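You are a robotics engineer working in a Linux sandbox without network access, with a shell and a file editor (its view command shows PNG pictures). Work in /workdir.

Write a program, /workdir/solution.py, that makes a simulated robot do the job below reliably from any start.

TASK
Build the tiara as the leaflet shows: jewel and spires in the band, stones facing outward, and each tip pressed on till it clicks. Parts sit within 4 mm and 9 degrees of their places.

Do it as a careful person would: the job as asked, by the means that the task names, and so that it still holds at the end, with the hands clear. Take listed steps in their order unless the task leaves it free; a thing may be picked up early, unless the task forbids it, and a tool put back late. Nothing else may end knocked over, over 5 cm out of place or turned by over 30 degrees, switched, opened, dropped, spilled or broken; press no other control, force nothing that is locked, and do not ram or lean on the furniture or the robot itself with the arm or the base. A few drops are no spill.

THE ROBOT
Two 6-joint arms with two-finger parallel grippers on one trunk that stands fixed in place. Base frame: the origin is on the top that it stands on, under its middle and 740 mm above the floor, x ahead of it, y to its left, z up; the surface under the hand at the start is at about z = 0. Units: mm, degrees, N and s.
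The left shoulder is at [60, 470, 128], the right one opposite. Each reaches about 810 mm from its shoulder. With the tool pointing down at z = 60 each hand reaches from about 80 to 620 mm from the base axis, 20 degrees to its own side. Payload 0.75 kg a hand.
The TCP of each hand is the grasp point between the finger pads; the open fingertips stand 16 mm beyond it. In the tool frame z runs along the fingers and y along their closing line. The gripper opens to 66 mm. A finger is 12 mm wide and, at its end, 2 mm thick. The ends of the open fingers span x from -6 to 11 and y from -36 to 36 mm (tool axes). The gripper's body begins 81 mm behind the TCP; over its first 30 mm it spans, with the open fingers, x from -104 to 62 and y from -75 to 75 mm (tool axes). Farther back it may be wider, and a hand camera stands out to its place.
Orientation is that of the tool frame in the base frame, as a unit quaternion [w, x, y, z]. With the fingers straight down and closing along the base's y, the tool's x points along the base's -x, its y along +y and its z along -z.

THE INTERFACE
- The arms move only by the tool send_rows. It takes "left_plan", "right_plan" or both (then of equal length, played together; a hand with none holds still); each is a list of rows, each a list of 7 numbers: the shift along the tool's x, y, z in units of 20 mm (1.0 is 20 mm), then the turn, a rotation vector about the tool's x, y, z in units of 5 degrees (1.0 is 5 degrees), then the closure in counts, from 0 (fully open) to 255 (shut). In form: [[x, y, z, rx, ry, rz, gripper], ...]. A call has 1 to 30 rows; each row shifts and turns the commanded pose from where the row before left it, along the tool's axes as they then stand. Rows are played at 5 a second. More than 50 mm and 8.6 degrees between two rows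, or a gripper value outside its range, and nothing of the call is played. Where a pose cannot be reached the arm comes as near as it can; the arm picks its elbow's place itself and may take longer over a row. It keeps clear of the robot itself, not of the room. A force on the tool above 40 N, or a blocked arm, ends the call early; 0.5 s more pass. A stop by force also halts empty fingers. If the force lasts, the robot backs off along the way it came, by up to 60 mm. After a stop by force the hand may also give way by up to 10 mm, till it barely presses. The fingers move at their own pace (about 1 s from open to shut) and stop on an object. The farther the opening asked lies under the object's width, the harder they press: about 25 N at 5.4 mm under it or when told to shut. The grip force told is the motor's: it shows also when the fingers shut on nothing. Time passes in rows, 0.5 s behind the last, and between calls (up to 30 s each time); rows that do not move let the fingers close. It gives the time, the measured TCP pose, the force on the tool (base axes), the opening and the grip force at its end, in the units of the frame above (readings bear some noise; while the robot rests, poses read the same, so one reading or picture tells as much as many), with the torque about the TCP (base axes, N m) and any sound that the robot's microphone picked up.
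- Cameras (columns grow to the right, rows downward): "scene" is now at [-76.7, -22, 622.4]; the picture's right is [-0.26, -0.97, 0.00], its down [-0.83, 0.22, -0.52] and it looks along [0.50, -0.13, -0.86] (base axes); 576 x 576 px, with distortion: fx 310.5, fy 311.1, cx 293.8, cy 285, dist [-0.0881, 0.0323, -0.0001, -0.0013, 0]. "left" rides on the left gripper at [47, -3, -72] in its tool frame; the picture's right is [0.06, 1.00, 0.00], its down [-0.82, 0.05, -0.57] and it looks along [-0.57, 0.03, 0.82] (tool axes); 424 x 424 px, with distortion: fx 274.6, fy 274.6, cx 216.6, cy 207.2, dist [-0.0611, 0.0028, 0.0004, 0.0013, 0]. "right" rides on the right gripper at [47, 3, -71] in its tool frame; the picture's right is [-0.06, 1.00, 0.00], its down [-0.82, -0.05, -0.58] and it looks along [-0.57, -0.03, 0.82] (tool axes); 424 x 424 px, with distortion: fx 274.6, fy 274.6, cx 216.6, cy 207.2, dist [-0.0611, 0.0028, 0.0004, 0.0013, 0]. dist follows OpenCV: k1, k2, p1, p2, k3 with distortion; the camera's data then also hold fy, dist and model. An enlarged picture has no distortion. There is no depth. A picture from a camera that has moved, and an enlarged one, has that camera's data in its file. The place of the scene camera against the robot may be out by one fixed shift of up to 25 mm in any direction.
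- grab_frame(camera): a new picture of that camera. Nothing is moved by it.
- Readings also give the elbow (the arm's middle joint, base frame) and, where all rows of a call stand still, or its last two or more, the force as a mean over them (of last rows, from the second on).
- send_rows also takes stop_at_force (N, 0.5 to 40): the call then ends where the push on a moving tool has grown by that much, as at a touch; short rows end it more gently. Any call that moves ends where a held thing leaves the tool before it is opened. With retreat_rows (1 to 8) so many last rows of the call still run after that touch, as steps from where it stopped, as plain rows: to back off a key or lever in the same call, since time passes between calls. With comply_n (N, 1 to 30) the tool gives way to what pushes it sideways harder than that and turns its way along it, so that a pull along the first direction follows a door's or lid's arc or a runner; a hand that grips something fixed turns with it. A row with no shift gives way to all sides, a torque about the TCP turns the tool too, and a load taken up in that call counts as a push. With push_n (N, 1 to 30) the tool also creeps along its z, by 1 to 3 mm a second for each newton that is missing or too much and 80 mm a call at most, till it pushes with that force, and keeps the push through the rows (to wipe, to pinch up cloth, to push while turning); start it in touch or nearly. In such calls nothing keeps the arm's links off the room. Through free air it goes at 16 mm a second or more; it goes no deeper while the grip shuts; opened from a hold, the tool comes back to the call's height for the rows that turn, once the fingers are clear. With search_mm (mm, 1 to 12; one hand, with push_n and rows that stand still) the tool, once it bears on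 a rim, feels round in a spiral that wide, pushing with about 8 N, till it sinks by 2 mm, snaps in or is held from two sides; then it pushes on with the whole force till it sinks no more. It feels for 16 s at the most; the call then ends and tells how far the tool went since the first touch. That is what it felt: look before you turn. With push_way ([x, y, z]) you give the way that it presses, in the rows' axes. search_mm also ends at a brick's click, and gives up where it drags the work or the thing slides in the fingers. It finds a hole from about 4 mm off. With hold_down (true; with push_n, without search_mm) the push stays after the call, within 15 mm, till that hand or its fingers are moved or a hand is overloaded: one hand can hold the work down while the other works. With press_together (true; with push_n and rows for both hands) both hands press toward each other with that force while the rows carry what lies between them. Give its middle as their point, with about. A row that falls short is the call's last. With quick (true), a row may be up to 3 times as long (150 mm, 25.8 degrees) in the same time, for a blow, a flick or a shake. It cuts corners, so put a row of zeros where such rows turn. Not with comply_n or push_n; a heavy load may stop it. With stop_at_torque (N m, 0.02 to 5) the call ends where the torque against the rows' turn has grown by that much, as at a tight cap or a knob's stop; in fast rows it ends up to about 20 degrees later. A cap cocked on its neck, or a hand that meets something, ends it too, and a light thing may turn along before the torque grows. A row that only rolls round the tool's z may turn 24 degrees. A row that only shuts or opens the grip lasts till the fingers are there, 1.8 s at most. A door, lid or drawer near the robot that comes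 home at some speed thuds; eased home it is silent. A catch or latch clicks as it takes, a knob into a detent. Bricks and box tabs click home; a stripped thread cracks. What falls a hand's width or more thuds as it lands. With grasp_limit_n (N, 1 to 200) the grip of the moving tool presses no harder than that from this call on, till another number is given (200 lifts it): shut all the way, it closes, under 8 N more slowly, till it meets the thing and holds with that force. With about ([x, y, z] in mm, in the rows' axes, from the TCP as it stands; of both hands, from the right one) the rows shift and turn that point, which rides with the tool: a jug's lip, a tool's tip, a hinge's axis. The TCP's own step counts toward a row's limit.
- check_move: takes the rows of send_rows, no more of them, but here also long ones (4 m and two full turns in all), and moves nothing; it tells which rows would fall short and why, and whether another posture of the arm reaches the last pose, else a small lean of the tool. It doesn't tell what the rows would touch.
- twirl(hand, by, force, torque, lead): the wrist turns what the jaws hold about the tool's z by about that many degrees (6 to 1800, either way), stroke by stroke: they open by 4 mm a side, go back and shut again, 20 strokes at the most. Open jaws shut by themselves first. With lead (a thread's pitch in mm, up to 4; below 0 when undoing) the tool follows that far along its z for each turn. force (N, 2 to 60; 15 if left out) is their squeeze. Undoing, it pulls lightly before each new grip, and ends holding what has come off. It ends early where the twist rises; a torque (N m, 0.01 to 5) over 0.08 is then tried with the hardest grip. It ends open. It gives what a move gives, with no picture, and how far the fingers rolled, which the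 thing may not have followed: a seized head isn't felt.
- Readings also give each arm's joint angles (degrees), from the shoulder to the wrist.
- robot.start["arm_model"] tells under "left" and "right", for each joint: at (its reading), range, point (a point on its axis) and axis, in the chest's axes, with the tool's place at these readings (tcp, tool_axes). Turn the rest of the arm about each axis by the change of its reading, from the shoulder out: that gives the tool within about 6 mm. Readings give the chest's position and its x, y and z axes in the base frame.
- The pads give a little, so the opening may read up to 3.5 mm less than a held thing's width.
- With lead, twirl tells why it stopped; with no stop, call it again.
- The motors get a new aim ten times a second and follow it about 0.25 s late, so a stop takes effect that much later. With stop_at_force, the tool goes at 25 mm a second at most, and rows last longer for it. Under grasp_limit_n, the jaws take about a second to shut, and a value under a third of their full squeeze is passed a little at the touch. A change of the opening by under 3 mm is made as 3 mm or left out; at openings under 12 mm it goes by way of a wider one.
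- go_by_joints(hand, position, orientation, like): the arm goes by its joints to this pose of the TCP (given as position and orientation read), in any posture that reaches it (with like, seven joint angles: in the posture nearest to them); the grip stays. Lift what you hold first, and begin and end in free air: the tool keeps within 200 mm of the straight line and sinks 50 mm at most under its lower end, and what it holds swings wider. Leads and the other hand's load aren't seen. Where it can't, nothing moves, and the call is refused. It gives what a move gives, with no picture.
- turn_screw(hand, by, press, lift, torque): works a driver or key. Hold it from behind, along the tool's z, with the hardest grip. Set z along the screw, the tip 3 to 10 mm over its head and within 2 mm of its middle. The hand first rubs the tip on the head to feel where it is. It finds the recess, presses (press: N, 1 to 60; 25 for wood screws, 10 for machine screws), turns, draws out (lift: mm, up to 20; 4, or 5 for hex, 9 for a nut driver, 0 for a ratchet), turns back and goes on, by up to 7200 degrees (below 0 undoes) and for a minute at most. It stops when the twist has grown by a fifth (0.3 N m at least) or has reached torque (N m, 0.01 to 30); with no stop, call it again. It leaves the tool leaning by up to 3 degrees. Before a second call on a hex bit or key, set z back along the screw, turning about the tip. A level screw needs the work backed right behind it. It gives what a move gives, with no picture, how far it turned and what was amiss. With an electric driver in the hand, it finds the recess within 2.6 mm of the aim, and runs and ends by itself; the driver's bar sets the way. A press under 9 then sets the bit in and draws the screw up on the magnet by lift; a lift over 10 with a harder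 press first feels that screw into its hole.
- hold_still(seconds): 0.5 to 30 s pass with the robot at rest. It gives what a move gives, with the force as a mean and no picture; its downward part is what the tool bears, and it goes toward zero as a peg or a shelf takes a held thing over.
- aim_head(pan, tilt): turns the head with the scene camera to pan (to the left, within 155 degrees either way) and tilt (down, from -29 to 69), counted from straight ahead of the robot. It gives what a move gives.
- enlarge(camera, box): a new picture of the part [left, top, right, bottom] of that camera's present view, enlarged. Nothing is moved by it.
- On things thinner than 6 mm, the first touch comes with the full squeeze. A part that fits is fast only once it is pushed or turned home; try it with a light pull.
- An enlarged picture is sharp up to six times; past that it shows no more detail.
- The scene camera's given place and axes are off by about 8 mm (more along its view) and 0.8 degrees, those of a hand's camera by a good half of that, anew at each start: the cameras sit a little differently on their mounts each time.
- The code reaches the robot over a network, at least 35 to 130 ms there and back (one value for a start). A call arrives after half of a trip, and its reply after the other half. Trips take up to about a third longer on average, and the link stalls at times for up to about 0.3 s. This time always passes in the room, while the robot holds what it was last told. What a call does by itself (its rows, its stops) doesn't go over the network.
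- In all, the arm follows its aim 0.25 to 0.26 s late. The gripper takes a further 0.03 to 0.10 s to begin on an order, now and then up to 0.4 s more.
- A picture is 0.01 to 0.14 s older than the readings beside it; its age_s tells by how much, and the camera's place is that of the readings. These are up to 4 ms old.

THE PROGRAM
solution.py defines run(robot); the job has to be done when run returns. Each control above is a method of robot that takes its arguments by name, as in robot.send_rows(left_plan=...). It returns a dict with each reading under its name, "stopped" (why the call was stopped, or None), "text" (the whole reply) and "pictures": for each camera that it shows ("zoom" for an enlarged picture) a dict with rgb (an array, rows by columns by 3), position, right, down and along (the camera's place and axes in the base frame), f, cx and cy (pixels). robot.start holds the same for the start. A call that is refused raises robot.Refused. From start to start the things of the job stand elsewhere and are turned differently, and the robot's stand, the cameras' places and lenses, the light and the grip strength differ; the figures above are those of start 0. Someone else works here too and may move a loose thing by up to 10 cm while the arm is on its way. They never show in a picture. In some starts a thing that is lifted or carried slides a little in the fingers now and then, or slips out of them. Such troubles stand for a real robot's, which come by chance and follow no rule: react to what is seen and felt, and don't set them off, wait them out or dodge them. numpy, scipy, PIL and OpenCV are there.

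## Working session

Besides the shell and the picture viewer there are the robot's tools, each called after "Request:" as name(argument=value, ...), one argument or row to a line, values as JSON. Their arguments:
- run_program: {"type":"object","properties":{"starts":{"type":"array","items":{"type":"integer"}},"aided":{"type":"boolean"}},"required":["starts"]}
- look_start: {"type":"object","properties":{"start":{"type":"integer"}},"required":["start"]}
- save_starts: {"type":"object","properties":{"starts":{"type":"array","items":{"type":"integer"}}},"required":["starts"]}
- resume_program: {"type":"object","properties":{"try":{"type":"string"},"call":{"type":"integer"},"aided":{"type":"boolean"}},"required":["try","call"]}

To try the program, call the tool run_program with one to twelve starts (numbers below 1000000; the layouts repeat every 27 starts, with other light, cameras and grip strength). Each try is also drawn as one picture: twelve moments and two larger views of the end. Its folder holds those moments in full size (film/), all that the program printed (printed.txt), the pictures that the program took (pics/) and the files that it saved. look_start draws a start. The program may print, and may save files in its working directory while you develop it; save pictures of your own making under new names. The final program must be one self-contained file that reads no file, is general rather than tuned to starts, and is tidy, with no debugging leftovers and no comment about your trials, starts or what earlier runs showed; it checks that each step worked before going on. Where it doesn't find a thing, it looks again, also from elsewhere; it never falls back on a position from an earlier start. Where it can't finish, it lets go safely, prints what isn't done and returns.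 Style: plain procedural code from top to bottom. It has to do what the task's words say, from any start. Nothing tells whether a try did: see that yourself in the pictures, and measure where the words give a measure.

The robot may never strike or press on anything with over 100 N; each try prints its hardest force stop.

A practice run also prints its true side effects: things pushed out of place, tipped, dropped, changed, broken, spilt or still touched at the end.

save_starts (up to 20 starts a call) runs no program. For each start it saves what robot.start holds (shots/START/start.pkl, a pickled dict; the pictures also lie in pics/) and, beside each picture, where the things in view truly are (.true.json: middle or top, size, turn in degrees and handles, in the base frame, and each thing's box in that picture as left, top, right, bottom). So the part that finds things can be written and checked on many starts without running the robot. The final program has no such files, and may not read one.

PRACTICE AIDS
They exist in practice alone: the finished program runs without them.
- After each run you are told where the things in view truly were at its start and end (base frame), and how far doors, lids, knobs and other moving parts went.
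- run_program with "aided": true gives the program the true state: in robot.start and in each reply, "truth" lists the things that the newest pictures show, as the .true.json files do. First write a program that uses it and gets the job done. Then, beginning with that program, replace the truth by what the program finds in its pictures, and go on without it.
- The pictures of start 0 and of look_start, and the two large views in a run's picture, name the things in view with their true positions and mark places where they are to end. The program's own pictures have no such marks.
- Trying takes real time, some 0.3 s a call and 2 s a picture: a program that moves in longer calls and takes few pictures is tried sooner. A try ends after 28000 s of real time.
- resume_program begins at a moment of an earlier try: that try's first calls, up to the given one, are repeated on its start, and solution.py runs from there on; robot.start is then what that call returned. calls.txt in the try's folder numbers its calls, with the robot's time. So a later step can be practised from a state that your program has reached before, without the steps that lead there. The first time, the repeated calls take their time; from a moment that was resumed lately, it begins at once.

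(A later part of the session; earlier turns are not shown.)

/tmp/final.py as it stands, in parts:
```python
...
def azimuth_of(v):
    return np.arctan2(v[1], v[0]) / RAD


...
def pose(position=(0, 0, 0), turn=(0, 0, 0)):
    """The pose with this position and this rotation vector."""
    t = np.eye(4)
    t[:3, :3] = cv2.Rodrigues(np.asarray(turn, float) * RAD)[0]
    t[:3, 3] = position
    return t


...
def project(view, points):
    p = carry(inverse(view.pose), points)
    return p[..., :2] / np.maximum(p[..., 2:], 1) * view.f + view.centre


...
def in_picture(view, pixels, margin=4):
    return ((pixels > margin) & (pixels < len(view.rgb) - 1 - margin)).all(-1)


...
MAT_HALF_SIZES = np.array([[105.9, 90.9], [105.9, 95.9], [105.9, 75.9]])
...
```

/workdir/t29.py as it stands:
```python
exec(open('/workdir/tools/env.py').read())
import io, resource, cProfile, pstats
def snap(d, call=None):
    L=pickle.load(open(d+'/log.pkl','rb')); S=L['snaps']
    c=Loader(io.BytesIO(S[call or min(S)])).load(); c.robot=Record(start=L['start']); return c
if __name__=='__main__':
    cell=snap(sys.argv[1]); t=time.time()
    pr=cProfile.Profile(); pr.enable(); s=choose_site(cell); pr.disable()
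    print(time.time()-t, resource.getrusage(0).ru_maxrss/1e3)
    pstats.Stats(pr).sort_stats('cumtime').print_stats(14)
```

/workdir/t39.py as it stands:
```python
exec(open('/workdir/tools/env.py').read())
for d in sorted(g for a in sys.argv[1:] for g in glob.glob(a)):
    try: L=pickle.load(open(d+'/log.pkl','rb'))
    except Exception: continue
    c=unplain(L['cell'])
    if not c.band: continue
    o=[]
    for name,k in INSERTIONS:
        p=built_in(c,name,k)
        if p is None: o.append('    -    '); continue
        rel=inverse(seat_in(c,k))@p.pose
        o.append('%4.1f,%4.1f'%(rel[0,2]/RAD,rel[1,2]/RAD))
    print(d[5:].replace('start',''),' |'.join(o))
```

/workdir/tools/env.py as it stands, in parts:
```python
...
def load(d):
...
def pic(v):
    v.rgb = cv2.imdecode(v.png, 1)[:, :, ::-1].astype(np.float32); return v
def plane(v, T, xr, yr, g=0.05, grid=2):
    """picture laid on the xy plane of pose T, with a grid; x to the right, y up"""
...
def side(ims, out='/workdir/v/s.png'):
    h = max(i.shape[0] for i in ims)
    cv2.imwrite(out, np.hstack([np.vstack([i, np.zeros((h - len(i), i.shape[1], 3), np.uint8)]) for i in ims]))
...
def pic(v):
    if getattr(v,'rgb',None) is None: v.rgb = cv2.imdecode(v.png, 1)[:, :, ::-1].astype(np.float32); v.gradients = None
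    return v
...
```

Request:
run_program(
  starts=[102,110,94,98,60,61,63,65,66,68],
)

```text
start 102: the program ran to its end; ended at 2597 s after 3065 calls; force stops 0; side effects: none; picture: runs/031_start102/film.png
truly, at the start (base frame, mm): tiara band middle [426.0, -160.0, 17.0], turned -89.0 degrees; front jewel middle [165.0, 87.0, 29.0], turned -93.0 degrees; shortest spire middle [163.0, -7.0, 33.0], turned -93.0 degrees; short spire middle [231.0, -10.0, 38.0], turned -93.0 degrees; medium spire middle [236.0, 84.0, 42.0], turned -93.0 degrees; tall spire middle [304.0, 80.0, 47.0], turned -93.0 degrees; tallest spire middle [172.0, 134.0, 53.0], turned -93.0 degrees; tall spire middle [306.0, 127.0, 47.0], turned -93.0 degrees; medium spire middle [234.0, 37.0, 42.0], turned -93.0 degrees; short spire middle [166.0, 40.0, 38.0], turned -93.0 degrees; shortest spire middle [238.0, 131.0, 33.0], turned -93.0 degrees; crystal tip middle [282.0, -478.0, 7.0], turned 48.0 degrees; pearl tip middle [321.0, -486.0, 7.0], turned -172.0 degrees; crystal tip middle [186.0, -236.0, 7.0], turned -173.0 degrees; pearl tip middle [287.0, -376.0, 16.0], turned -167.0 degrees; crystal tip middle [177.0, -158.0, 7.0], turned -28.0 degrees
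truly, at the end (base frame, mm): tiara band middle [286.0, -157.0, 17.0], turned -75.0 degrees; front jewel middle [215.0, -176.0, 32.0], turned -75.0 degrees; shortest spire middle [275.0, -85.0, 36.0], turned -163.0 degrees; short spire middle [251.0, -98.0, 40.0], turned -141.0 degrees; medium spire middle [233.0, -119.0, 45.0], turned -119.0 degrees; tall spire middle [224.0, -145.0, 50.0], turned -97.0 degrees; tallest spire middle [231.0, 54.0, 18.0], turned 139.0 degrees; tall spire middle [239.0, -197.0, 50.0], turned -53.0 degrees; medium spire middle [259.0, -215.0, 45.0], turned -31.0 degrees; short spire middle [285.0, -225.0, 40.0], turned -9.0 degrees; shortest spire middle [312.0, -224.0, 36.0], turned 14.0 degrees; crystal tip middle [282.0, -478.0, 7.0], turned 48.0 degrees; pearl tip middle [321.0, -486.0, 7.0], turned -172.0 degrees; crystal tip middle [186.0, -236.0, 7.0], turned -173.0 degrees; pearl tip middle [287.0, -376.0, 16.0], turned -167.0 degrees; crystal tip middle [177.0, -158.0, 7.0], turned -28.0 degrees
Setback: stopped in row 8 (right hand): the held thing left the tool; the commanded pose is now the measured one.
Setback: no tallest spire is within reach.
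Setback: no tallest spire is within reach.
Setback: the tallest spire is not where it was.
Setback: the tallest spire is not where it was.
Setback: the tallest spire is not where it was.
Setback: the tallest spire is not where it was.
Setback: the tallest spire is not where it was.
Setback: the tallest spire is not where it was.
Not done: tallest spire at socket 0, crystal tip at socket 0, crystal tip at socket 2, crystal tip at socket -2, crystal tip at socket 4, crystal tip at socket -4, pearl tip at socket 1, pearl tip at socket -1, pearl tip at socket 3, pearl tip at socket -3.

start 110: the program ran to its end; ended at 1435 s after 1213 calls; force stops 0; side effects: none; picture: runs/031_start110/film.png
truly, at the start (base frame, mm): tiara band middle [179.0, -107.0, 18.0], turned -102.0 degrees; front jewel middle [167.0, 140.0, 29.0], turned -95.0 degrees; shortest spire middle [163.0, 46.0, 33.0], turned -95.0 degrees; short spire middle [230.0, 41.0, 38.0], turned -95.0 degrees; medium spire middle [238.0, 134.0, 42.0], turned -95.0 degrees; tall spire middle [306.0, 128.0, 47.0], turned -95.0 degrees; tallest spire middle [176.0, 187.0, 53.0], turned -95.0 degrees; tall spire middle [310.0, 175.0, 47.0], turned -95.0 degrees; medium spire middle [234.0, 87.0, 42.0], turned -95.0 degrees; short spire middle [167.0, 93.0, 38.0], turned -95.0 degrees; shortest spire middle [242.0, 181.0, 33.0], turned -95.0 degrees; crystal tip middle [232.0, -308.0, 15.0], turned 70.0 degrees; pearl tip middle [215.0, -427.0, 8.0], turned 85.0 degrees; crystal tip middle [141.0, -320.0, 7.0], turned -105.0 degrees; pearl tip middle [415.0, -356.0, 7.0], turned 67.0 degrees; crystal tip middle [263.0, -421.0, 7.0], turned -99.0 degrees
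truly, at the end (base frame, mm): tiara band middle [253.0, -103.0, 17.0], turned -75.0 degrees; front jewel middle [182.0, -121.0, 32.0], turned -76.0 degrees; shortest spire middle [279.0, -170.0, 36.0], turned 13.0 degrees; short spire middle [218.0, -44.0, 40.0], turned -141.0 degrees; medium spire middle [200.0, -65.0, 45.0], turned -119.0 degrees; tall spire middle [205.0, -144.0, 50.0], turned -53.0 degrees; tallest spire middle [193.0, -118.0, 56.0], turned -77.0 degrees; tall spire middle [192.0, -91.0, 50.0], turned -97.0 degrees; medium spire middle [226.0, -162.0, 45.0], turned -31.0 degrees; short spire middle [251.0, -171.0, 40.0], turned -9.0 degrees; shortest spire middle [242.0, -31.0, 36.0], turned -164.0 degrees; crystal tip middle [200.0, -65.0, 80.0], turned -45.0 degrees; pearl tip middle [251.0, -171.0, 70.0], turned 84.0 degrees; crystal tip middle [242.0, -31.0, 62.0], turned -69.0 degrees; pearl tip middle [218.0, -44.0, 70.0], turned 76.0 degrees; crystal tip middle [193.0, -118.0, 102.0], turned 103.0 degrees
Setback: the short spire is not where it was.
The tiara is built.

start 94: the program ran to its end; ended at 2006 s after 1804 calls; force stops 0; side effects: none; picture: runs/031_start94/film.png
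truly, at the start (base frame, mm): tiara band middle [396.0, -187.0, 17.0], turned -6.0 degrees; front jewel middle [279.0, 74.0, 29.0], turned -89.0 degrees; shortest spire middle [284.0, -20.0, 33.0], turned -89.0 degrees; short spire middle [352.0, -19.0, 38.0], turned -89.0 degrees; medium spire middle [350.0, 75.0, 42.0], turned -89.0 degrees; tall spire middle [418.0, 76.0, 47.0], turned -89.0 degrees; tallest spire middle [283.0, 121.0, 53.0], turned -89.0 degrees; tall spire middle [417.0, 123.0, 47.0], turned -89.0 degrees; medium spire middle [351.0, 28.0, 42.0], turned -89.0 degrees; short spire middle [283.0, 27.0, 38.0], turned -89.0 degrees; shortest spire middle [349.0, 122.0, 33.0], turned -89.0 degrees; crystal tip middle [328.0, -503.0, 9.0], turned -75.0 degrees; pearl tip middle [361.0, -490.0, 8.0], turned -25.0 degrees; crystal tip middle [219.0, -476.0, 7.0], turned 6.0 degrees; pearl tip middle [367.0, -441.0, 16.0], turned 128.0 degrees; crystal tip middle [261.0, -152.0, 15.0], turned 40.0 degrees
truly, at the end (base frame, mm): tiara band middle [294.0, -159.0, 17.0], turned -59.0 degrees; front jewel middle [231.0, -197.0, 32.0], turned -59.0 degrees; shortest spire middle [264.0, -94.0, 36.0], turned -146.0 degrees; short spire middle [244.0, -113.0, 40.0], turned -125.0 degrees; medium spire middle [285.0, -223.0, 45.0], turned -15.0 degrees; tall spire middle [260.0, -212.0, 50.0], turned -39.0 degrees; tallest spire middle [242.0, -191.0, 56.0], turned -59.0 degrees; tall spire middle [232.0, -165.0, 50.0], turned -82.0 degrees; medium spire middle [233.0, -138.0, 45.0], turned -103.0 degrees; short spire middle [312.0, -225.0, 40.0], turned 7.0 degrees; shortest spire middle [338.0, -217.0, 36.0], turned 29.0 degrees; crystal tip middle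 [264.0, -94.0, 62.0], turned -103.0 degrees; pearl tip middle [260.0, -212.0, 89.0], turned -129.0 degrees; crystal tip middle [338.0, -217.0, 62.0], turned -87.0 degrees; pearl tip middle [312.0, -225.0, 70.0], turned -161.0 degrees; crystal tip middle [285.0, -223.0, 80.0], turned -55.0 degrees
Setback: the pearl tip did not click.
Setback: the pearl tip is not where it was.
Setback: the pearl tip is not where it was.
Setback: the pearl tip is not where it was.
Setback: the pearl tip is not where it was.
Setback: the pearl tip is not where it was.
The tiara is built.

start 98: the program ran to its end; ended at 1569 s after 1290 calls; force stops 0; side effects: none; picture: runs/031_start98/film.png
truly, at the start (base frame, mm): tiara band middle [319.0, -165.0, 17.0], turned -90.0 degrees; front jewel middle [286.0, 74.0, 29.0], turned -91.0 degrees; shortest spire middle [287.0, -20.0, 33.0], turned -91.0 degrees; short spire middle [355.0, -21.0, 38.0], turned -91.0 degrees; medium spire middle [357.0, 73.0, 42.0], turned -91.0 degrees; tall spire middle [425.0, 71.0, 47.0], turned -91.0 degrees; tallest spire middle [292.0, 121.0, 53.0], turned -91.0 degrees; tall spire middle [426.0, 118.0, 47.0], turned -91.0 degrees; medium spire middle [356.0, 26.0, 42.0], turned -91.0 degrees; short spire middle [288.0, 27.0, 38.0], turned -91.0 degrees; shortest spire middle [358.0, 120.0, 33.0], turned -91.0 degrees; crystal tip middle [427.0, -273.0, 9.0], turned 66.0 degrees; pearl tip middle [199.0, -480.0, 8.0], turned 107.0 degrees; crystal tip middle [438.0, -492.0, 7.0], turned -146.0 degrees; pearl tip middle [396.0, -444.0, 16.0], turned 67.0 degrees; pearl tip middle [189.0, -191.0, 8.0], turned 48.0 degrees
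truly, at the end (base frame, mm): tiara band middle [287.0, -159.0, 17.0], turned -59.0 degrees; front jewel middle [224.0, -197.0, 32.0], turned -59.0 degrees; shortest spire middle [256.0, -93.0, 36.0], turned -147.0 degrees; short spire middle [236.0, -113.0, 40.0], turned -125.0 degrees; medium spire middle [278.0, -223.0, 45.0], turned -14.0 degrees; tall spire middle [253.0, -212.0, 50.0], turned -36.0 degrees; tallest spire middle [234.0, -191.0, 56.0], turned -59.0 degrees; tall spire middle [225.0, -165.0, 50.0], turned -80.0 degrees; medium spire middle [226.0, -138.0, 45.0], turned -103.0 degrees; short spire middle [305.0, -225.0, 40.0], turned 7.0 degrees; shortest spire middle [331.0, -216.0, 36.0], turned 29.0 degrees; crystal tip middle [226.0, -138.0, 80.0], turned -162.0 degrees; pearl tip middle [236.0, -113.0, 70.0], turned -103.0 degrees; crystal tip middle [234.0, -191.0, 102.0], turned 179.0 degrees; pearl tip middle [253.0, -212.0, 89.0], turned 90.0 degrees; crystal tip middle [278.0, -223.0, 80.0], turned -88.0 degrees
Setback: the fingers did not get round the crystal tip.
The tiara is built.

start 60: the program ran to its end; ended at 1380 s after 1090 calls; force stops 0; side effects: none; picture: runs/031_start60/film.png
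truly, at the start (base frame, mm): tiara band middle [315.0, -145.0, 17.0], turned -2.0 degrees; front jewel middle [222.0, 73.0, 29.0], turned -87.0 degrees; shortest spire middle [231.0, -20.0, 33.0], turned -87.0 degrees; short spire middle [299.0, -16.0, 38.0], turned -87.0 degrees; medium spire middle [293.0, 77.0, 42.0], turned -87.0 degrees; tall spire middle [361.0, 82.0, 47.0], turned -87.0 degrees; tallest spire middle [224.0, 120.0, 53.0], turned -87.0 degrees; tall spire middle [358.0, 128.0, 47.0], turned -87.0 degrees; medium spire middle [296.0, 31.0, 42.0], turned -87.0 degrees; short spire middle [228.0, 27.0, 38.0], turned -87.0 degrees; shortest spire middle [290.0, 124.0, 33.0], turned -87.0 degrees; crystal tip middle [282.0, -483.0, 7.0], turned 164.0 degrees; pearl tip middle [145.0, -360.0, 8.0], turned -85.0 degrees; crystal tip middle [182.0, -197.0, 7.0], turned -20.0 degrees; pearl tip middle [179.0, -168.0, 8.0], turned 10.0 degrees; crystal tip middle [300.0, -280.0, 9.0], turned -100.0 degrees
truly, at the end (base frame, mm): tiara band middle [313.0, -153.0, 17.0], turned -89.0 degrees; front jewel middle [240.0, -155.0, 32.0], turned -88.0 degrees; shortest spire middle [319.0, -81.0, 36.0], turned -177.0 degrees; short spire middle [293.0, -88.0, 40.0], turned -154.0 degrees; medium spire middle [271.0, -104.0, 45.0], turned -134.0 degrees; tall spire middle [258.0, -181.0, 50.0], turned -66.0 degrees; tallest spire middle [252.0, -155.0, 56.0], turned -89.0 degrees; tall spire middle [257.0, -128.0, 50.0], turned -111.0 degrees; medium spire middle [273.0, -204.0, 45.0], turned -45.0 degrees; short spire middle [296.0, -220.0, 40.0], turned -22.0 degrees; shortest spire middle [323.0, -225.0, 36.0], turned -1.0 degrees; crystal tip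 middle [319.0, -81.0, 62.0], turned 18.0 degrees; pearl tip middle [293.0, -88.0, 70.0], turned -176.0 degrees; crystal tip middle [323.0, -225.0, 62.0], turned -92.0 degrees; pearl tip middle [258.0, -181.0, 89.0], turned 174.0 degrees; crystal tip middle [252.0, -155.0, 102.0], turned -53.0 degrees
The tiara is built.

start 61: the program ran to its end; ended at 1393 s after 1216 calls; force stops 0; side effects: none; picture: runs/031_start61/film.png
truly, at the start (base frame, mm): tiara band middle [307.0, -164.0, 17.0], turned -90.0 degrees; front jewel middle [314.0, 92.0, 29.0], turned -94.0 degrees; shortest spire middle [311.0, -2.0, 33.0], turned -94.0 degrees; short spire middle [379.0, -7.0, 38.0], turned -94.0 degrees; medium spire middle [385.0, 87.0, 42.0], turned -94.0 degrees; tall spire middle [453.0, 83.0, 47.0], turned -94.0 degrees; tallest spire middle [322.0, 139.0, 53.0], turned -94.0 degrees; tall spire middle [456.0, 130.0, 47.0], turned -94.0 degrees; medium spire middle [382.0, 40.0, 42.0], turned -94.0 degrees; short spire middle [314.0, 45.0, 38.0], turned -94.0 degrees; shortest spire middle [388.0, 134.0, 33.0], turned -94.0 degrees; crystal tip middle [232.0, -364.0, 15.0], turned -121.0 degrees; pearl tip middle [163.0, -148.0, 8.0], turned 129.0 degrees; crystal tip middle [472.0, -372.0, 7.0], turned 179.0 degrees; pearl tip middle [399.0, -445.0, 16.0], turned -111.0 degrees; crystal tip middle [204.0, -122.0, 15.0], turned 140.0 degrees
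truly, at the end (base frame, mm): tiara band middle [280.0, -159.0, 17.0], turned -32.0 degrees; front jewel middle [242.0, -222.0, 32.0], turned -31.0 degrees; shortest spire middle [345.0, -190.0, 36.0], turned 57.0 degrees; short spire middle [214.0, -141.0, 40.0], turned -97.0 degrees; medium spire middle [216.0, -168.0, 45.0], turned -74.0 degrees; tall spire middle [274.0, -221.0, 50.0], turned -10.0 degrees; tallest spire middle [248.0, -212.0, 56.0], turned -32.0 degrees; tall spire middle [228.0, -193.0, 50.0], turned -53.0 degrees; medium spire middle [301.0, -221.0, 45.0], turned 12.0 degrees; short spire middle [326.0, -210.0, 40.0], turned 35.0 degrees; shortest spire middle [223.0, -115.0, 36.0], turned -119.0 degrees; crystal tip middle [301.0, -221.0, 80.0], turned 78.0 degrees; pearl tip middle [274.0, -221.0, 89.0], turned -66.0 degrees; crystal tip middle [345.0, -190.0, 62.0], turned 110.0 degrees; pearl tip middle [228.0, -193.0, 89.0], turned 113.0 degrees; crystal tip middle [248.0, -212.0, 102.0], turned -90.0 degrees
Setback: the fingers missed the crystal tip.
The tiara is built.

start 63: the program ran to its end; ended at 1542 s after 1282 calls; force stops 0; side effects: none; picture: runs/031_start63/film.png
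truly, at the start (base frame, mm): tiara band middle [214.0, -146.0, 17.0], turned -159.0 degrees; front jewel middle [214.0, 88.0, 29.0], turned -90.0 degrees; shortest spire middle [217.0, -6.0, 33.0], turned -90.0 degrees; short spire middle [285.0, -7.0, 38.0], turned -90.0 degrees; medium spire middle [285.0, 87.0, 42.0], turned -90.0 degrees; tall spire middle [353.0, 87.0, 47.0], turned -90.0 degrees; tallest spire middle [219.0, 135.0, 53.0], turned -90.0 degrees; tall spire middle [353.0, 134.0, 47.0], turned -90.0 degrees; medium spire middle [285.0, 40.0, 42.0], turned -90.0 degrees; short spire middle [217.0, 41.0, 38.0], turned -90.0 degrees; shortest spire middle [285.0, 134.0, 33.0], turned -90.0 degrees; crystal tip middle [205.0, -442.0, 15.0], turned 118.0 degrees; pearl tip middle [370.0, -516.0, 8.0], turned -57.0 degrees; crystal tip middle [449.0, -461.0, 7.0], turned -129.0 degrees; pearl tip middle [353.0, -260.0, 7.0], turned 165.0 degrees; crystal tip middle [452.0, -387.0, 7.0], turned 127.0 degrees
truly, at the end (base frame, mm): tiara band middle [275.0, -142.0, 17.0], turned -79.0 degrees; front jewel middle [203.0, -156.0, 32.0], turned -79.0 degrees; shortest spire middle [268.0, -70.0, 36.0], turned -167.0 degrees; short spire middle [243.0, -81.0, 40.0], turned -146.0 degrees; medium spire middle [244.0, -199.0, 45.0], turned -35.0 degrees; tall spire middle [225.0, -179.0, 50.0], turned -57.0 degrees; tallest spire middle [215.0, -153.0, 56.0], turned -79.0 degrees; tall spire middle [215.0, -126.0, 50.0], turned -101.0 degrees; medium spire middle [225.0, -100.0, 45.0], turned -123.0 degrees; short spire middle [270.0, -210.0, 40.0], turned -13.0 degrees; shortest spire middle [297.0, -210.0, 36.0], turned 9.0 degrees; crystal tip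 middle [225.0, -100.0, 80.0], turned -49.0 degrees; pearl tip middle [225.0, -179.0, 89.0], turned -167.0 degrees; crystal tip middle [297.0, -210.0, 62.0], turned -98.0 degrees; pearl tip middle [243.0, -81.0, 70.0], turned 149.0 degrees; crystal tip middle [215.0, -153.0, 102.0], turned -4.0 degrees
Setback: the short spire is not where it was.
The tiara is built.

start 65: the program ran to its end; ended at 1427 s after 1115 calls; force stops 0; side effects: none; picture: runs/031_start65/film.png
truly, at the start (base frame, mm): tiara band middle [280.0, -235.0, 17.0], turned -81.0 degrees; front jewel middle [198.0, 31.0, 29.0], turned -86.0 degrees; shortest spire middle [207.0, -63.0, 33.0], turned -86.0 degrees; short spire middle [275.0, -59.0, 38.0], turned -86.0 degrees; medium spire middle [269.0, 35.0, 42.0], turned -86.0 degrees; tall spire middle [337.0, 40.0, 47.0], turned -86.0 degrees; tallest spire middle [199.0, 78.0, 53.0], turned -86.0 degrees; tall spire middle [333.0, 87.0, 47.0], turned -86.0 degrees; medium spire middle [272.0, -12.0, 42.0], turned -86.0 degrees; short spire middle [204.0, -16.0, 38.0], turned -86.0 degrees; shortest spire middle [266.0, 82.0, 33.0], turned -86.0 degrees; crystal tip middle [216.0, -378.0, 15.0], turned -33.0 degrees; pearl tip middle [160.0, -356.0, 8.0], turned 121.0 degrees; crystal tip middle [322.0, -569.0, 7.0], turned -98.0 degrees; pearl tip middle [389.0, -466.0, 16.0], turned -15.0 degrees; crystal tip middle [304.0, -520.0, 7.0], turned -98.0 degrees
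truly, at the end (base frame, mm): tiara band middle [287.0, -207.0, 17.0], turned -75.0 degrees; front jewel middle [217.0, -226.0, 32.0], turned -75.0 degrees; shortest spire middle [276.0, -135.0, 36.0], turned -163.0 degrees; short spire middle [251.0, -148.0, 40.0], turned -142.0 degrees; medium spire middle [261.0, -265.0, 45.0], turned -31.0 degrees; tall spire middle [240.0, -247.0, 50.0], turned -53.0 degrees; tallest spire middle [228.0, -223.0, 56.0], turned -74.0 degrees; tall spire middle [226.0, -195.0, 50.0], turned -96.0 degrees; medium spire middle [234.0, -169.0, 45.0], turned -119.0 degrees; short spire middle [287.0, -275.0, 40.0], turned -9.0 degrees; shortest spire middle [314.0, -273.0, 36.0], turned 13.0 degrees; crystal tip middle [228.0, -223.0, 102.0], turned -152.0 degrees; pearl tip middle [287.0, -275.0, 70.0], turned 16.0 degrees; crystal tip middle [276.0, -135.0, 62.0], turned -61.0 degrees; pearl tip middle [240.0, -247.0, 89.0], turned -89.0 degrees; crystal tip middle [234.0, -169.0, 80.0], turned -45.0 degrees
The tiara is built.

start 66: the program ran to its end; ended at 1562 s after 1261 calls; force stops 0; side effects: none; picture: runs/031_start66/film.png
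truly, at the start (base frame, mm): tiara band middle [319.0, -115.0, 17.0], turned -90.0 degrees; front jewel middle [197.0, 141.0, 29.0], turned -96.0 degrees; shortest spire middle [190.0, 47.0, 33.0], turned -96.0 degrees; short spire middle [258.0, 40.0, 38.0], turned -96.0 degrees; medium spire middle [268.0, 133.0, 42.0], turned -96.0 degrees; tall spire middle [336.0, 126.0, 47.0], turned -96.0 degrees; tallest spire middle [207.0, 187.0, 53.0], turned -96.0 degrees; tall spire middle [341.0, 173.0, 47.0], turned -96.0 degrees; medium spire middle [263.0, 86.0, 42.0], turned -96.0 degrees; short spire middle [195.0, 94.0, 38.0], turned -96.0 degrees; shortest spire middle [273.0, 180.0, 33.0], turned -96.0 degrees; crystal tip middle [241.0, -412.0, 15.0], turned 1.0 degrees; pearl tip middle [488.0, -390.0, 8.0], turned -88.0 degrees; crystal tip middle [159.0, -347.0, 7.0], turned -102.0 degrees; pearl tip middle [186.0, -228.0, 8.0], turned 106.0 degrees; crystal tip middle [170.0, -94.0, 7.0], turned 109.0 degrees
truly, at the end (base frame, mm): tiara band middle [287.0, -107.0, 17.0], turned -76.0 degrees; front jewel middle [216.0, -125.0, 32.0], turned -75.0 degrees; shortest spire middle [312.0, -175.0, 36.0], turned 12.0 degrees; short spire middle [253.0, -48.0, 40.0], turned -142.0 degrees; medium spire middle [235.0, -69.0, 45.0], turned -120.0 degrees; tall spire middle [239.0, -147.0, 50.0], turned -53.0 degrees; tallest spire middle [228.0, -123.0, 56.0], turned -75.0 degrees; tall spire middle [226.0, -95.0, 50.0], turned -98.0 degrees; medium spire middle [260.0, -165.0, 45.0], turned -32.0 degrees; short spire middle [286.0, -175.0, 40.0], turned -10.0 degrees; shortest spire middle [277.0, -36.0, 36.0], turned -164.0 degrees; crystal tip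 middle [235.0, -69.0, 80.0], turned 135.0 degrees; pearl tip middle [286.0, -175.0, 70.0], turned -36.0 degrees; crystal tip middle [277.0, -36.0, 62.0], turned -36.0 degrees; pearl tip middle [239.0, -147.0, 89.0], turned -57.0 degrees; crystal tip middle [228.0, -123.0, 102.0], turned -9.0 degrees
Setback: no free way for the right arm.
The tiara is built.

start 68: the program ran to its end; ended at 1505 s after 1182 calls; force stops 0; side effects: none; picture: runs/031_start68/film.png
truly, at the start (base frame, mm): tiara band middle [325.0, -156.0, 17.0], turned -12.0 degrees; front jewel middle [262.0, 74.0, 29.0], turned -91.0 degrees; shortest spire middle [264.0, -20.0, 33.0], turned -91.0 degrees; short spire middle [332.0, -20.0, 38.0], turned -91.0 degrees; medium spire middle [333.0, 74.0, 42.0], turned -91.0 degrees; tall spire middle [401.0, 73.0, 47.0], turned -91.0 degrees; tallest spire middle [267.0, 121.0, 53.0], turned -91.0 degrees; tall spire middle [402.0, 120.0, 47.0], turned -91.0 degrees; medium spire middle [333.0, 27.0, 42.0], turned -91.0 degrees; short spire middle [265.0, 27.0, 38.0], turned -91.0 degrees; shortest spire middle [334.0, 121.0, 33.0], turned -91.0 degrees; crystal tip middle [146.0, -114.0, 7.0], turned -52.0 degrees; pearl tip middle [268.0, -321.0, 16.0], turned -41.0 degrees; crystal tip middle [438.0, -312.0, 7.0], turned 31.0 degrees; pearl tip middle [408.0, -393.0, 15.0], turned -52.0 degrees; crystal tip middle [480.0, -330.0, 7.0], turned -112.0 degrees
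truly, at the end (base frame, mm): tiara band middle [316.0, -160.0, 17.0], turned -61.0 degrees; front jewel middle [252.0, -196.0, 32.0], turned -60.0 degrees; shortest spire middle [288.0, -94.0, 36.0], turned -148.0 degrees; short spire middle [268.0, -112.0, 40.0], turned -127.0 degrees; medium spire middle [305.0, -224.0, 45.0], turned -17.0 degrees; tall spire middle [281.0, -211.0, 50.0], turned -38.0 degrees; tallest spire middle [262.0, -191.0, 56.0], turned -60.0 degrees; tall spire middle [254.0, -165.0, 50.0], turned -83.0 degrees; medium spire middle [256.0, -137.0, 45.0], turned -104.0 degrees; short spire middle [332.0, -227.0, 40.0], turned 5.0 degrees; shortest spire middle [359.0, -219.0, 36.0], turned 26.0 degrees; crystal tip middle [305.0, -224.0, 80.0], turned -75.0 degrees; pearl tip middle [281.0, -211.0, 89.0], turned -39.0 degrees; crystal tip middle [288.0, -94.0, 62.0], turned 2.0 degrees; pearl tip middle [268.0, -112.0, 70.0], turned -122.0 degrees; crystal tip middle [262.0, -191.0, 102.0], turned -159.0 degrees
The tiara is built.
```

```bash
cd /workdir; export OMP_NUM_THREADS=1; grep -n "TROUBLE\|STOP\|LACK\|PLAN\|LYING\|likely\|STANDING" runs/031_start102/notes.txt | sed -n '12,90p' | cut -c1-165; python t39.py 'runs/031*'; for s in 102 110 94 98 60; do tail -1 runs/031_start$s/notes.txt; done
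```

```text
201:[114 v78] PLAN pearl tip right ease 5.0 opening 24 lean [14, 14] [ 212.24 -193.65    8.15] [ 398.42 -345.94    8.  ]
210:[131 v81] PLAN crystal tip right ease 4.8 opening 24 lean [29, 30] [ 209.17 -220.92   15.6 ] [ 329.42 -345.94   14.92]
217:[151 v84] PLAN band right ease 5.0 opening 26 lean [0, 0] [ 432.36 -161.89    8.56] [ 292.45 -154.      8.1 ]
225:[179 v91] PLAN front jewel right ease 4.5 opening 22 lean [15, 15] [164.64  86.69  10.23] [ 213.1  -175.94   12.29]
247:[210 v103] PLAN tallest spire right ease 3.7 opening 16 lean [25, 25] [166.62 133.07  10.09] [ 221.75 -173.11   12.57]
252:[226 v106] STOP stopped in row 8 (right hand): the held thing left the tool; the commanded pose is now the measured one
254:[227 v106] TROUBLE stopped in row 8 (right hand): the held thing left the tool; the commanded pose is now the measured one
271:[288 v164] STANDING tallest spire 0 0.08 [0.08]
273:[291 v167] STANDING tallest spire 0 0.07 [0.07]
274:[291 v167] likely 0.77 [104 -16   0] 88.0
275:[291 v167] likely 0.67 [104 -32   0] 272.0
276:[291 v167] likely 0.66 [104   0   0] 88.0
277:[291 v167] likely 0.61 [102 -48   0] 264.0
338:[303 v179] LACK ['tallest spire'] [0, 0]
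353:[389 v228] STANDING tallest spire 0 0.15 [0.15]
355:[392 v231] STANDING tallest spire 0 0.09 [0.09]
356:[392 v231] likely 0.62 [106 -14   0] 88.0
357:[392 v231] likely 0.58 [104 -30   0] 264.0
358:[392 v231] likely 0.53 [106   2   0] 88.0
359:[392 v231] likely 0.49 [104 -46   0] 264.0
474:[400 v239] LACK ['tallest spire'] [0, 0]
475:[400 v239] TROUBLE no tallest spire is within reach
492:[460 v297] STANDING tallest spire 0 0.08 [0.08]
494:[463 v300] STANDING tallest spire 0 0.08 [0.08]
495:[463 v300] likely 0.77 [104 -16   0] 88.0
496:[463 v300] likely 0.67 [104 -32   0] 272.0
497:[463 v300] likely 0.66 [104   0   0] 88.0
498:[463 v300] likely 0.60 [102 -48   0] 264.0
559:[475 v312] LACK ['tallest spire'] [0, 0]
574:[561 v361] STANDING tallest spire 0 0.15 [0.15]
576:[564 v364] STANDING tallest spire 0 0.09 [0.09]
577:[564 v364] likely 0.63 [106 -14   0] 88.0
578:[564 v364] likely 0.58 [104 -30   0] 264.0
579:[564 v364] likely 0.55 [106   2   0] 88.0
580:[564 v364] likely 0.49 [104 -46   0] 264.0
699:[572 v372] LACK ['tallest spire'] [0, 0]
700:[572 v372] TROUBLE no tallest spire is within reach
717:[632 v430] STANDING tallest spire 0 0.08 [0.08]
719:[635 v433] STANDING tallest spire 0 0.08 [0.08]
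720:[635 v433] likely 0.77 [104 -16   0] 88.0
721:[635 v433] likely 0.67 [102 -32   0] 272.0
722:[635 v433] likely 0.66 [104   0   0] 88.0
723:[635 v433] likely 0.60 [102 -48   0] 264.0
786:[647 v445] LACK ['tallest spire'] [0, 0]
801:[733 v494] STANDING tallest spire 0 0.13 [0.13]
803:[736 v497] STANDING tallest spire 0 0.09 [0.09]
804:[736 v497] likely 0.62 [106 -14   0] 88.0
805:[736 v497] likely 0.56 [106   2   0] 88.0
806:[736 v497] likely 0.56 [106 -30   0] 272.0
807:[736 v497] likely 0.48 [ 70 250   0] 240.0
924:[743 v504] LACK ['tallest spire'] [0, 0]
925:[743 v504] PLAN tall spire right ease 4.0 opening 16 lean [35, 35] [302.4  126.15  10.19] [ 234.17 -197.47   12.63]
946:[774 v516] PLAN tall spire left ease 3.7 opening 16 lean [34, 34] [300.06  78.87  10.43] [ 219.82 -145.19   12.88]
968:[810 v529] PLAN medium spire right ease 5.0 opening 16 lean [14, 15] [229.52  33.7   10.67] [ 254.7  -215.92   12.71]
990:[846 v542] PLAN medium spire left ease 3.1 opening 16 lean [35, 34] [230.45  81.7   10.69] [ 228.51 -119.4    13.01]
1012:[887 v555] PLAN short spire right ease 5.0 opening 16 lean [15, 15] [161.18  38.55  10.44] [ 280.26 -225.34   12.69]
1034:[925 v568] PLAN short spire right ease 4.8 opening 16 lean [0, 0] [225.67 -10.59  10.29] [246.26 -98.28  12.9 ]
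1055:[957 v580] PLAN shortest spire right ease 3.7 opening 16 lean [25, 25] [231.47 128.64  10.5 ] [ 307.62 -224.37   12.69]
1076:[989 v592] PLAN shortest spire right ease 5.0 opening 16 lean [0, 0] [157.74  -9.08  10.3 ] [270.7  -85.74  12.82]
1121:[1105 v683] STANDING tallest spire 9 0.11 [0.11]
1123:[1108 v686] STANDING tallest spire 0 0.09 [0.09]
1124:[1108 v686] likely 0.75 [104 -16   0] 88.0
1125:[1108 v686] likely 0.67 [102 -32   0] 272.0
1126:[1108 v686] likely 0.64 [104   0   0] 88.0
1127:[1108 v686] likely 0.61 [102 -48   0] 88.0
1186:[1120 v698] LACK ['tallest spire'] [0, 0]
1209:[1230 v771] STANDING tallest spire 0 0.15 [0.15]
1211:[1233 v774] STANDING tallest spire 0 0.16 [0.16]
1212:[1233 v774] likely 0.57 [104 -18   0] 88.0
1213:[1233 v774] likely 0.51 [104 -34   0] 88.0
1214:[1233 v774] likely 0.49 [104  -2   0] 88.0
1215:[1233 v774] likely 0.48 [230  56   0] 136.0
1249:[1242 v783] LYING tallest spire 0.39 [225.59  54.26  16.79] [ 0.76 -0.64 -0.09] -0.8855920822307795
1318:[1242 v783] LACK [] [0, 0]
1319:[1242 v783] PLAN tallest spire left ease 2.2 opening 19.2 lean [33, 14] [192.31  82.16  20.65] [ 60.55 -73.38   1.95]
1323:[1251 v787] TROUBLE the tallest spire is not where it was
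1348:[1336 v869] STANDING tallest spire 8 0.09 [0.09]
1350:[1339 v872] STANDING tallest spire 0 0.10 [0.1]
1351:[1339 v872] likely 0.74 [104 -16   0] 88.0
031_102 -0.8,-2.2 |    -     | 0.0,-0.6 | 0.3, 0.0 | 0.1,-0.3 | 0.4,-0.5 |-0.7, 0.2 | 0.6,-0.1 |-0.6, 0.2 | 1.2,-0.8
031_110  0.2,-0.5 | 0.4,-0.0 | 0.2, 0.3 | 0.1, 0.3 | 1.0, 0.2 | 0.3,-0.3 | 0.6,-0.4 | 0.6,-0.0 |-1.3,-0.1 | 1.0,-0.3
031_60  0.1,-0.2 | 0.3,-0.2 |-0.1, 0.7 | 0.1, 0.3 | 0.2, 0.4 | 0.2, 0.0 |-0.4,-0.4 | 0.2, 0.1 |-0.3,-0.1 | 0.4, 0.2
031_61 -2.4, 0.2 | 0.4, 0.2 | 0.9,-0.1 | 0.3, 0.3 |-0.3,-0.1 | 0.3, 0.3 | 0.1,-0.3 |-0.3, 0.8 | 0.4,-0.6 |-0.1, 0.9
031_63  0.2,-0.7 | 0.2,-0.1 | 0.3,-0.0 | 0.2, 0.4 | 1.2, 0.3 | 0.1, 0.3 | 0.4,-0.7 | 0.4, 0.0 |-0.8,-0.5 | 1.1,-0.2
031_65 -0.4,-1.0 |-0.1,-0.5 |-0.1, 0.1 |-0.4, 0.3 |-0.3,-0.1 | 0.1,-0.2 | 0.6, 0.1 | 0.3,-0.3 |-1.7,-0.2 | 0.8,-0.3
031_66 -0.1,-0.4 | 0.5, 0.0 | 0.4, 0.2 |-0.1, 0.6 | 1.1, 0.2 | 0.4, 0.1 | 0.5,-0.1 | 0.5, 0.1 |-1.2, 0.2 | 0.3, 0.1
031_68 -0.9,-0.2 |-0.1,-0.0 |-0.0,-0.2 | 0.6,-0.3 | 0.2,-0.0 |-0.2, 0.2 |-0.4, 0.2 | 0.7,-0.5 |-0.1, 0.3 | 0.4, 0.0
031_94  0.1,-3.4 | 0.2, 0.2 |-0.3,-0.7 | 0.3,-0.0 | 0.6,-0.2 |-1.0, 1.1 |-1.2,-0.5 | 0.2,-0.1 |-1.2, 0.5 | 0.1, 0.1
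031_98 -0.1,-1.5 | 0.5, 0.4 | 1.6, 1.1 | 0.5, 0.1 | 0.3,-0.4 | 0.2, 0.7 |-0.6,-0.4 | 0.3, 0.1 | 0.4,-0.3 | 0.2, 0.1
real 3196 s
real 1874 s
real 2525 s
real 2021 s
real 1813 s
```

View /workdir/runs/031_start102/film.png

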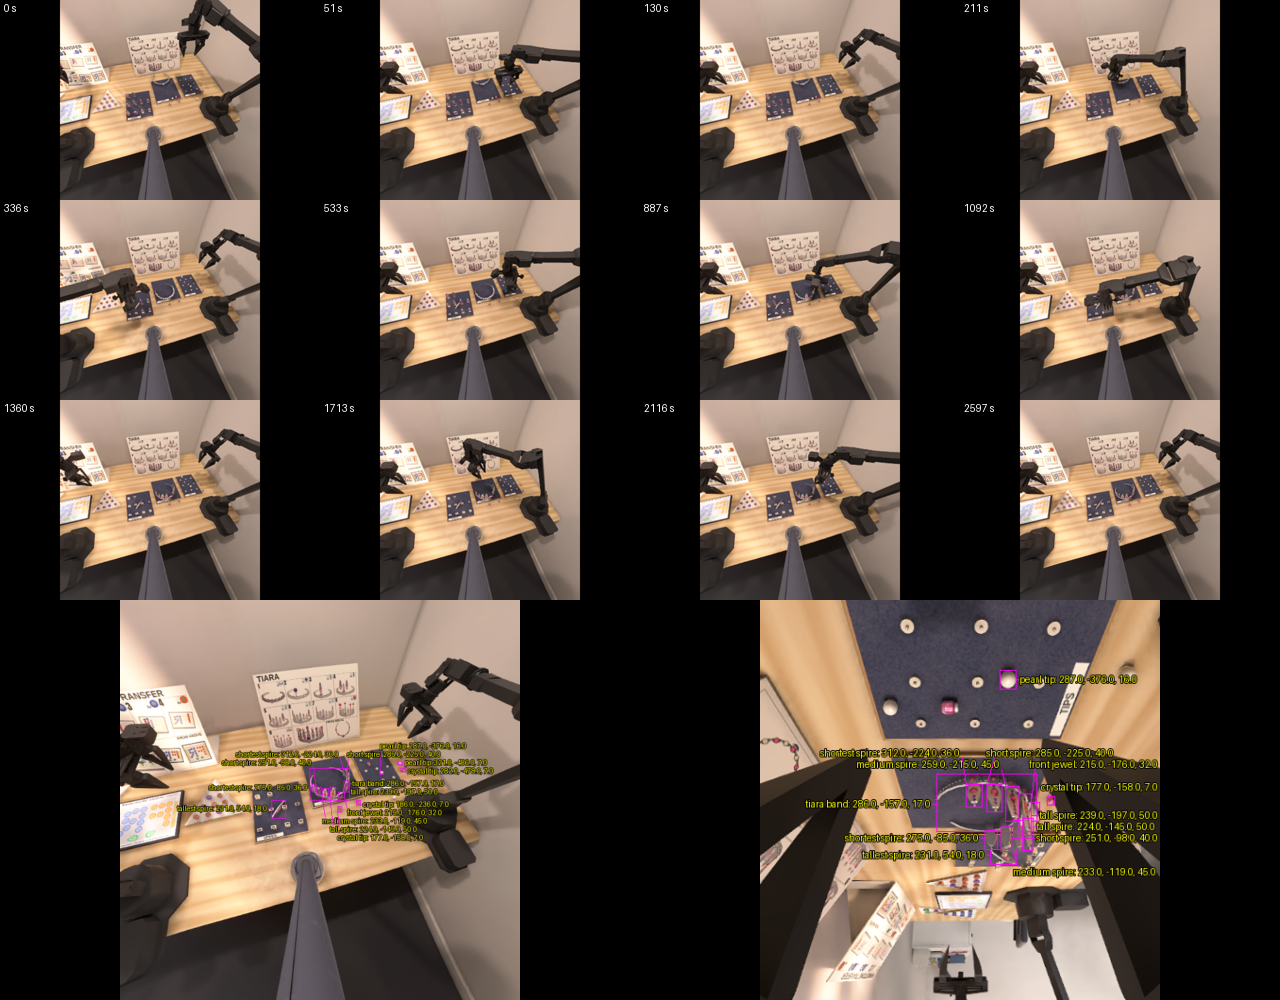

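```bash
cd /workdir; export OMP_NUM_THREADS=1; cat > t41.py <<'EOF'
exec(open('/workdir/t29.py').read().split("if __name__")[0])
c,V,M=load('runs/031_start102')
print([(m[:2,3].round(),round(azimuth_of(m[:3,0]))) for m in c.mats],MAT_HALF_SIZES)
vs=[v for v in V[107:167] if not v.arm and in_picture(pic(v),project(v,np.array([150,30,8.])),60)]
print([v.index for v in vs])
side([plane(vs[k],pose(8*Z),(60,360),(-90,200),0.45,20) for k in (0,-1)])
print([ (v.index,v.arm and v.arm.name,v.call) for v in V[780:790]])
EOF
python t41.py; grep -n "label\|LABEL" src/*.py | cut -c1-160; sed -n 1215,1250p runs/031_start102/notes.txt | grep -n "score 0.[3-9]" | cut -c1-170; sed -n 1319,1323p runs/031_start102/notes.txt | cut -c1-170
```

```text
[(array([230.,  57.]), -2), (array([ 310., -165.]), 0), (array([ 309., -370.]), 0)] [[105.9  90.9]
 [105.9  95.9]
 [105.9  75.9]]
[110, 116, 142, 145, 148, 151, 157, 163]
[(780, 'left', 1240), (781, 'right', 1241), (782, None, 1242), (783, 'right', 1245), (784, 'left', 1249), (785, 'right', 1250), (786, None, 1251), (787, 'left', 1252), (788, 'right', 1253), (789, None, 1254)]
src/30_cal.py:151:    _, labels, stats, _ = cv2.connectedComponentsWithStats(felt)
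src/30_cal.py:153:    for label in 1 + np.argsort(-stats[1:, cv2.CC_STAT_AREA]):
src/30_cal.py:154:        (x, y), sides, yaw = cv2.minAreaRect(points[labels == label][:, :2].astype(np.float32))
src/55_find.py:36:def on_label(cell, points):
src/55_find.py:37:    """Whether the points are seen against the white label of a mat."""
src/55_find.py:38:    labels = [mat @ pose((-96.5, half[1] - 51.5, 0)) for mat, half in zip(cell.mats, MAT_HALF_SIZES)]
src/55_find.py:39:    x, y, z = np.moveaxis(np.abs([carry(inverse(label), points) for label in labels]), -1, 0)
src/55_find.py:127:    seen[on_label(cell, points)] = 0
src/55_find.py:327:                merit = likeness * (0.6 + tip.score) * (0.8 if on_label(cell, spot) else 1)
26:[1242 v783] fit 796 tallest spire views [780, 781, 782] n [444, 0, 468] score 0.35 moved [ -5.49   1.94   3.92 -16.26  20.41   3.55] slack 0.14
27:[1242 v783] fit 797 tallest spire views [780, 781, 782] n [446, 0, 473] score 0.35 moved [-0.7   1.01  0.14 -0.05 -0.05  0.36] slack 0.08
29:[1242 v783] fit 799 tallest spire views [780, 781, 782] n [444, 0, 470] score 0.35 moved [-0.85  3.5   0.58 -1.71  1.06  2.48] slack 0.21
30:[1242 v783] fit 800 tallest spire views [780, 781, 782] n [453, 0, 479] score 0.31 moved [ -4.8   -1.6   12.37 -15.61  24.4    2.57] slack 0.14
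31:[1242 v783] fit 801 tallest spire views [780, 781, 782] n [458, 0, 483] score 0.39 moved [-1.59 -2.35 -1.56 -0.63 -2.13  3.03] slack 0.21
32:[1242 v783] fit 802 tallest spire views [780, 781, 782] n [455, 0, 478] score 0.37 moved [ -5.71  -4.26  10.44 -15.53  21.     4.89] slack 0.22
33:[1242 v783] fit 803 tallest spire views [780, 781, 782] n [457, 0, 481] score 0.39 moved [-0.62  0.13  0.26 -1.36  0.91  0.4 ] slack 0.24
[1242 v783] PLAN tallest spire left ease 2.2 opening 19.2 lean [33, 14] [192.31  82.16  20.65] [ 60.55 -73.38   1.95]
[1245 v784] cal right 571 640 rms 0.11 surprise 0.9 True
[1251 v787] fit 838 tallest spire views [784, 785, 786] n [407, 458, 442] score 0.23 moved [  3.77   2.36  -3.16 -11.62   6.88  -1.24] slack 0.23
[1251 v787] stones 3.7
[1251 v787] TROUBLE the tallest spire is not where it was
```

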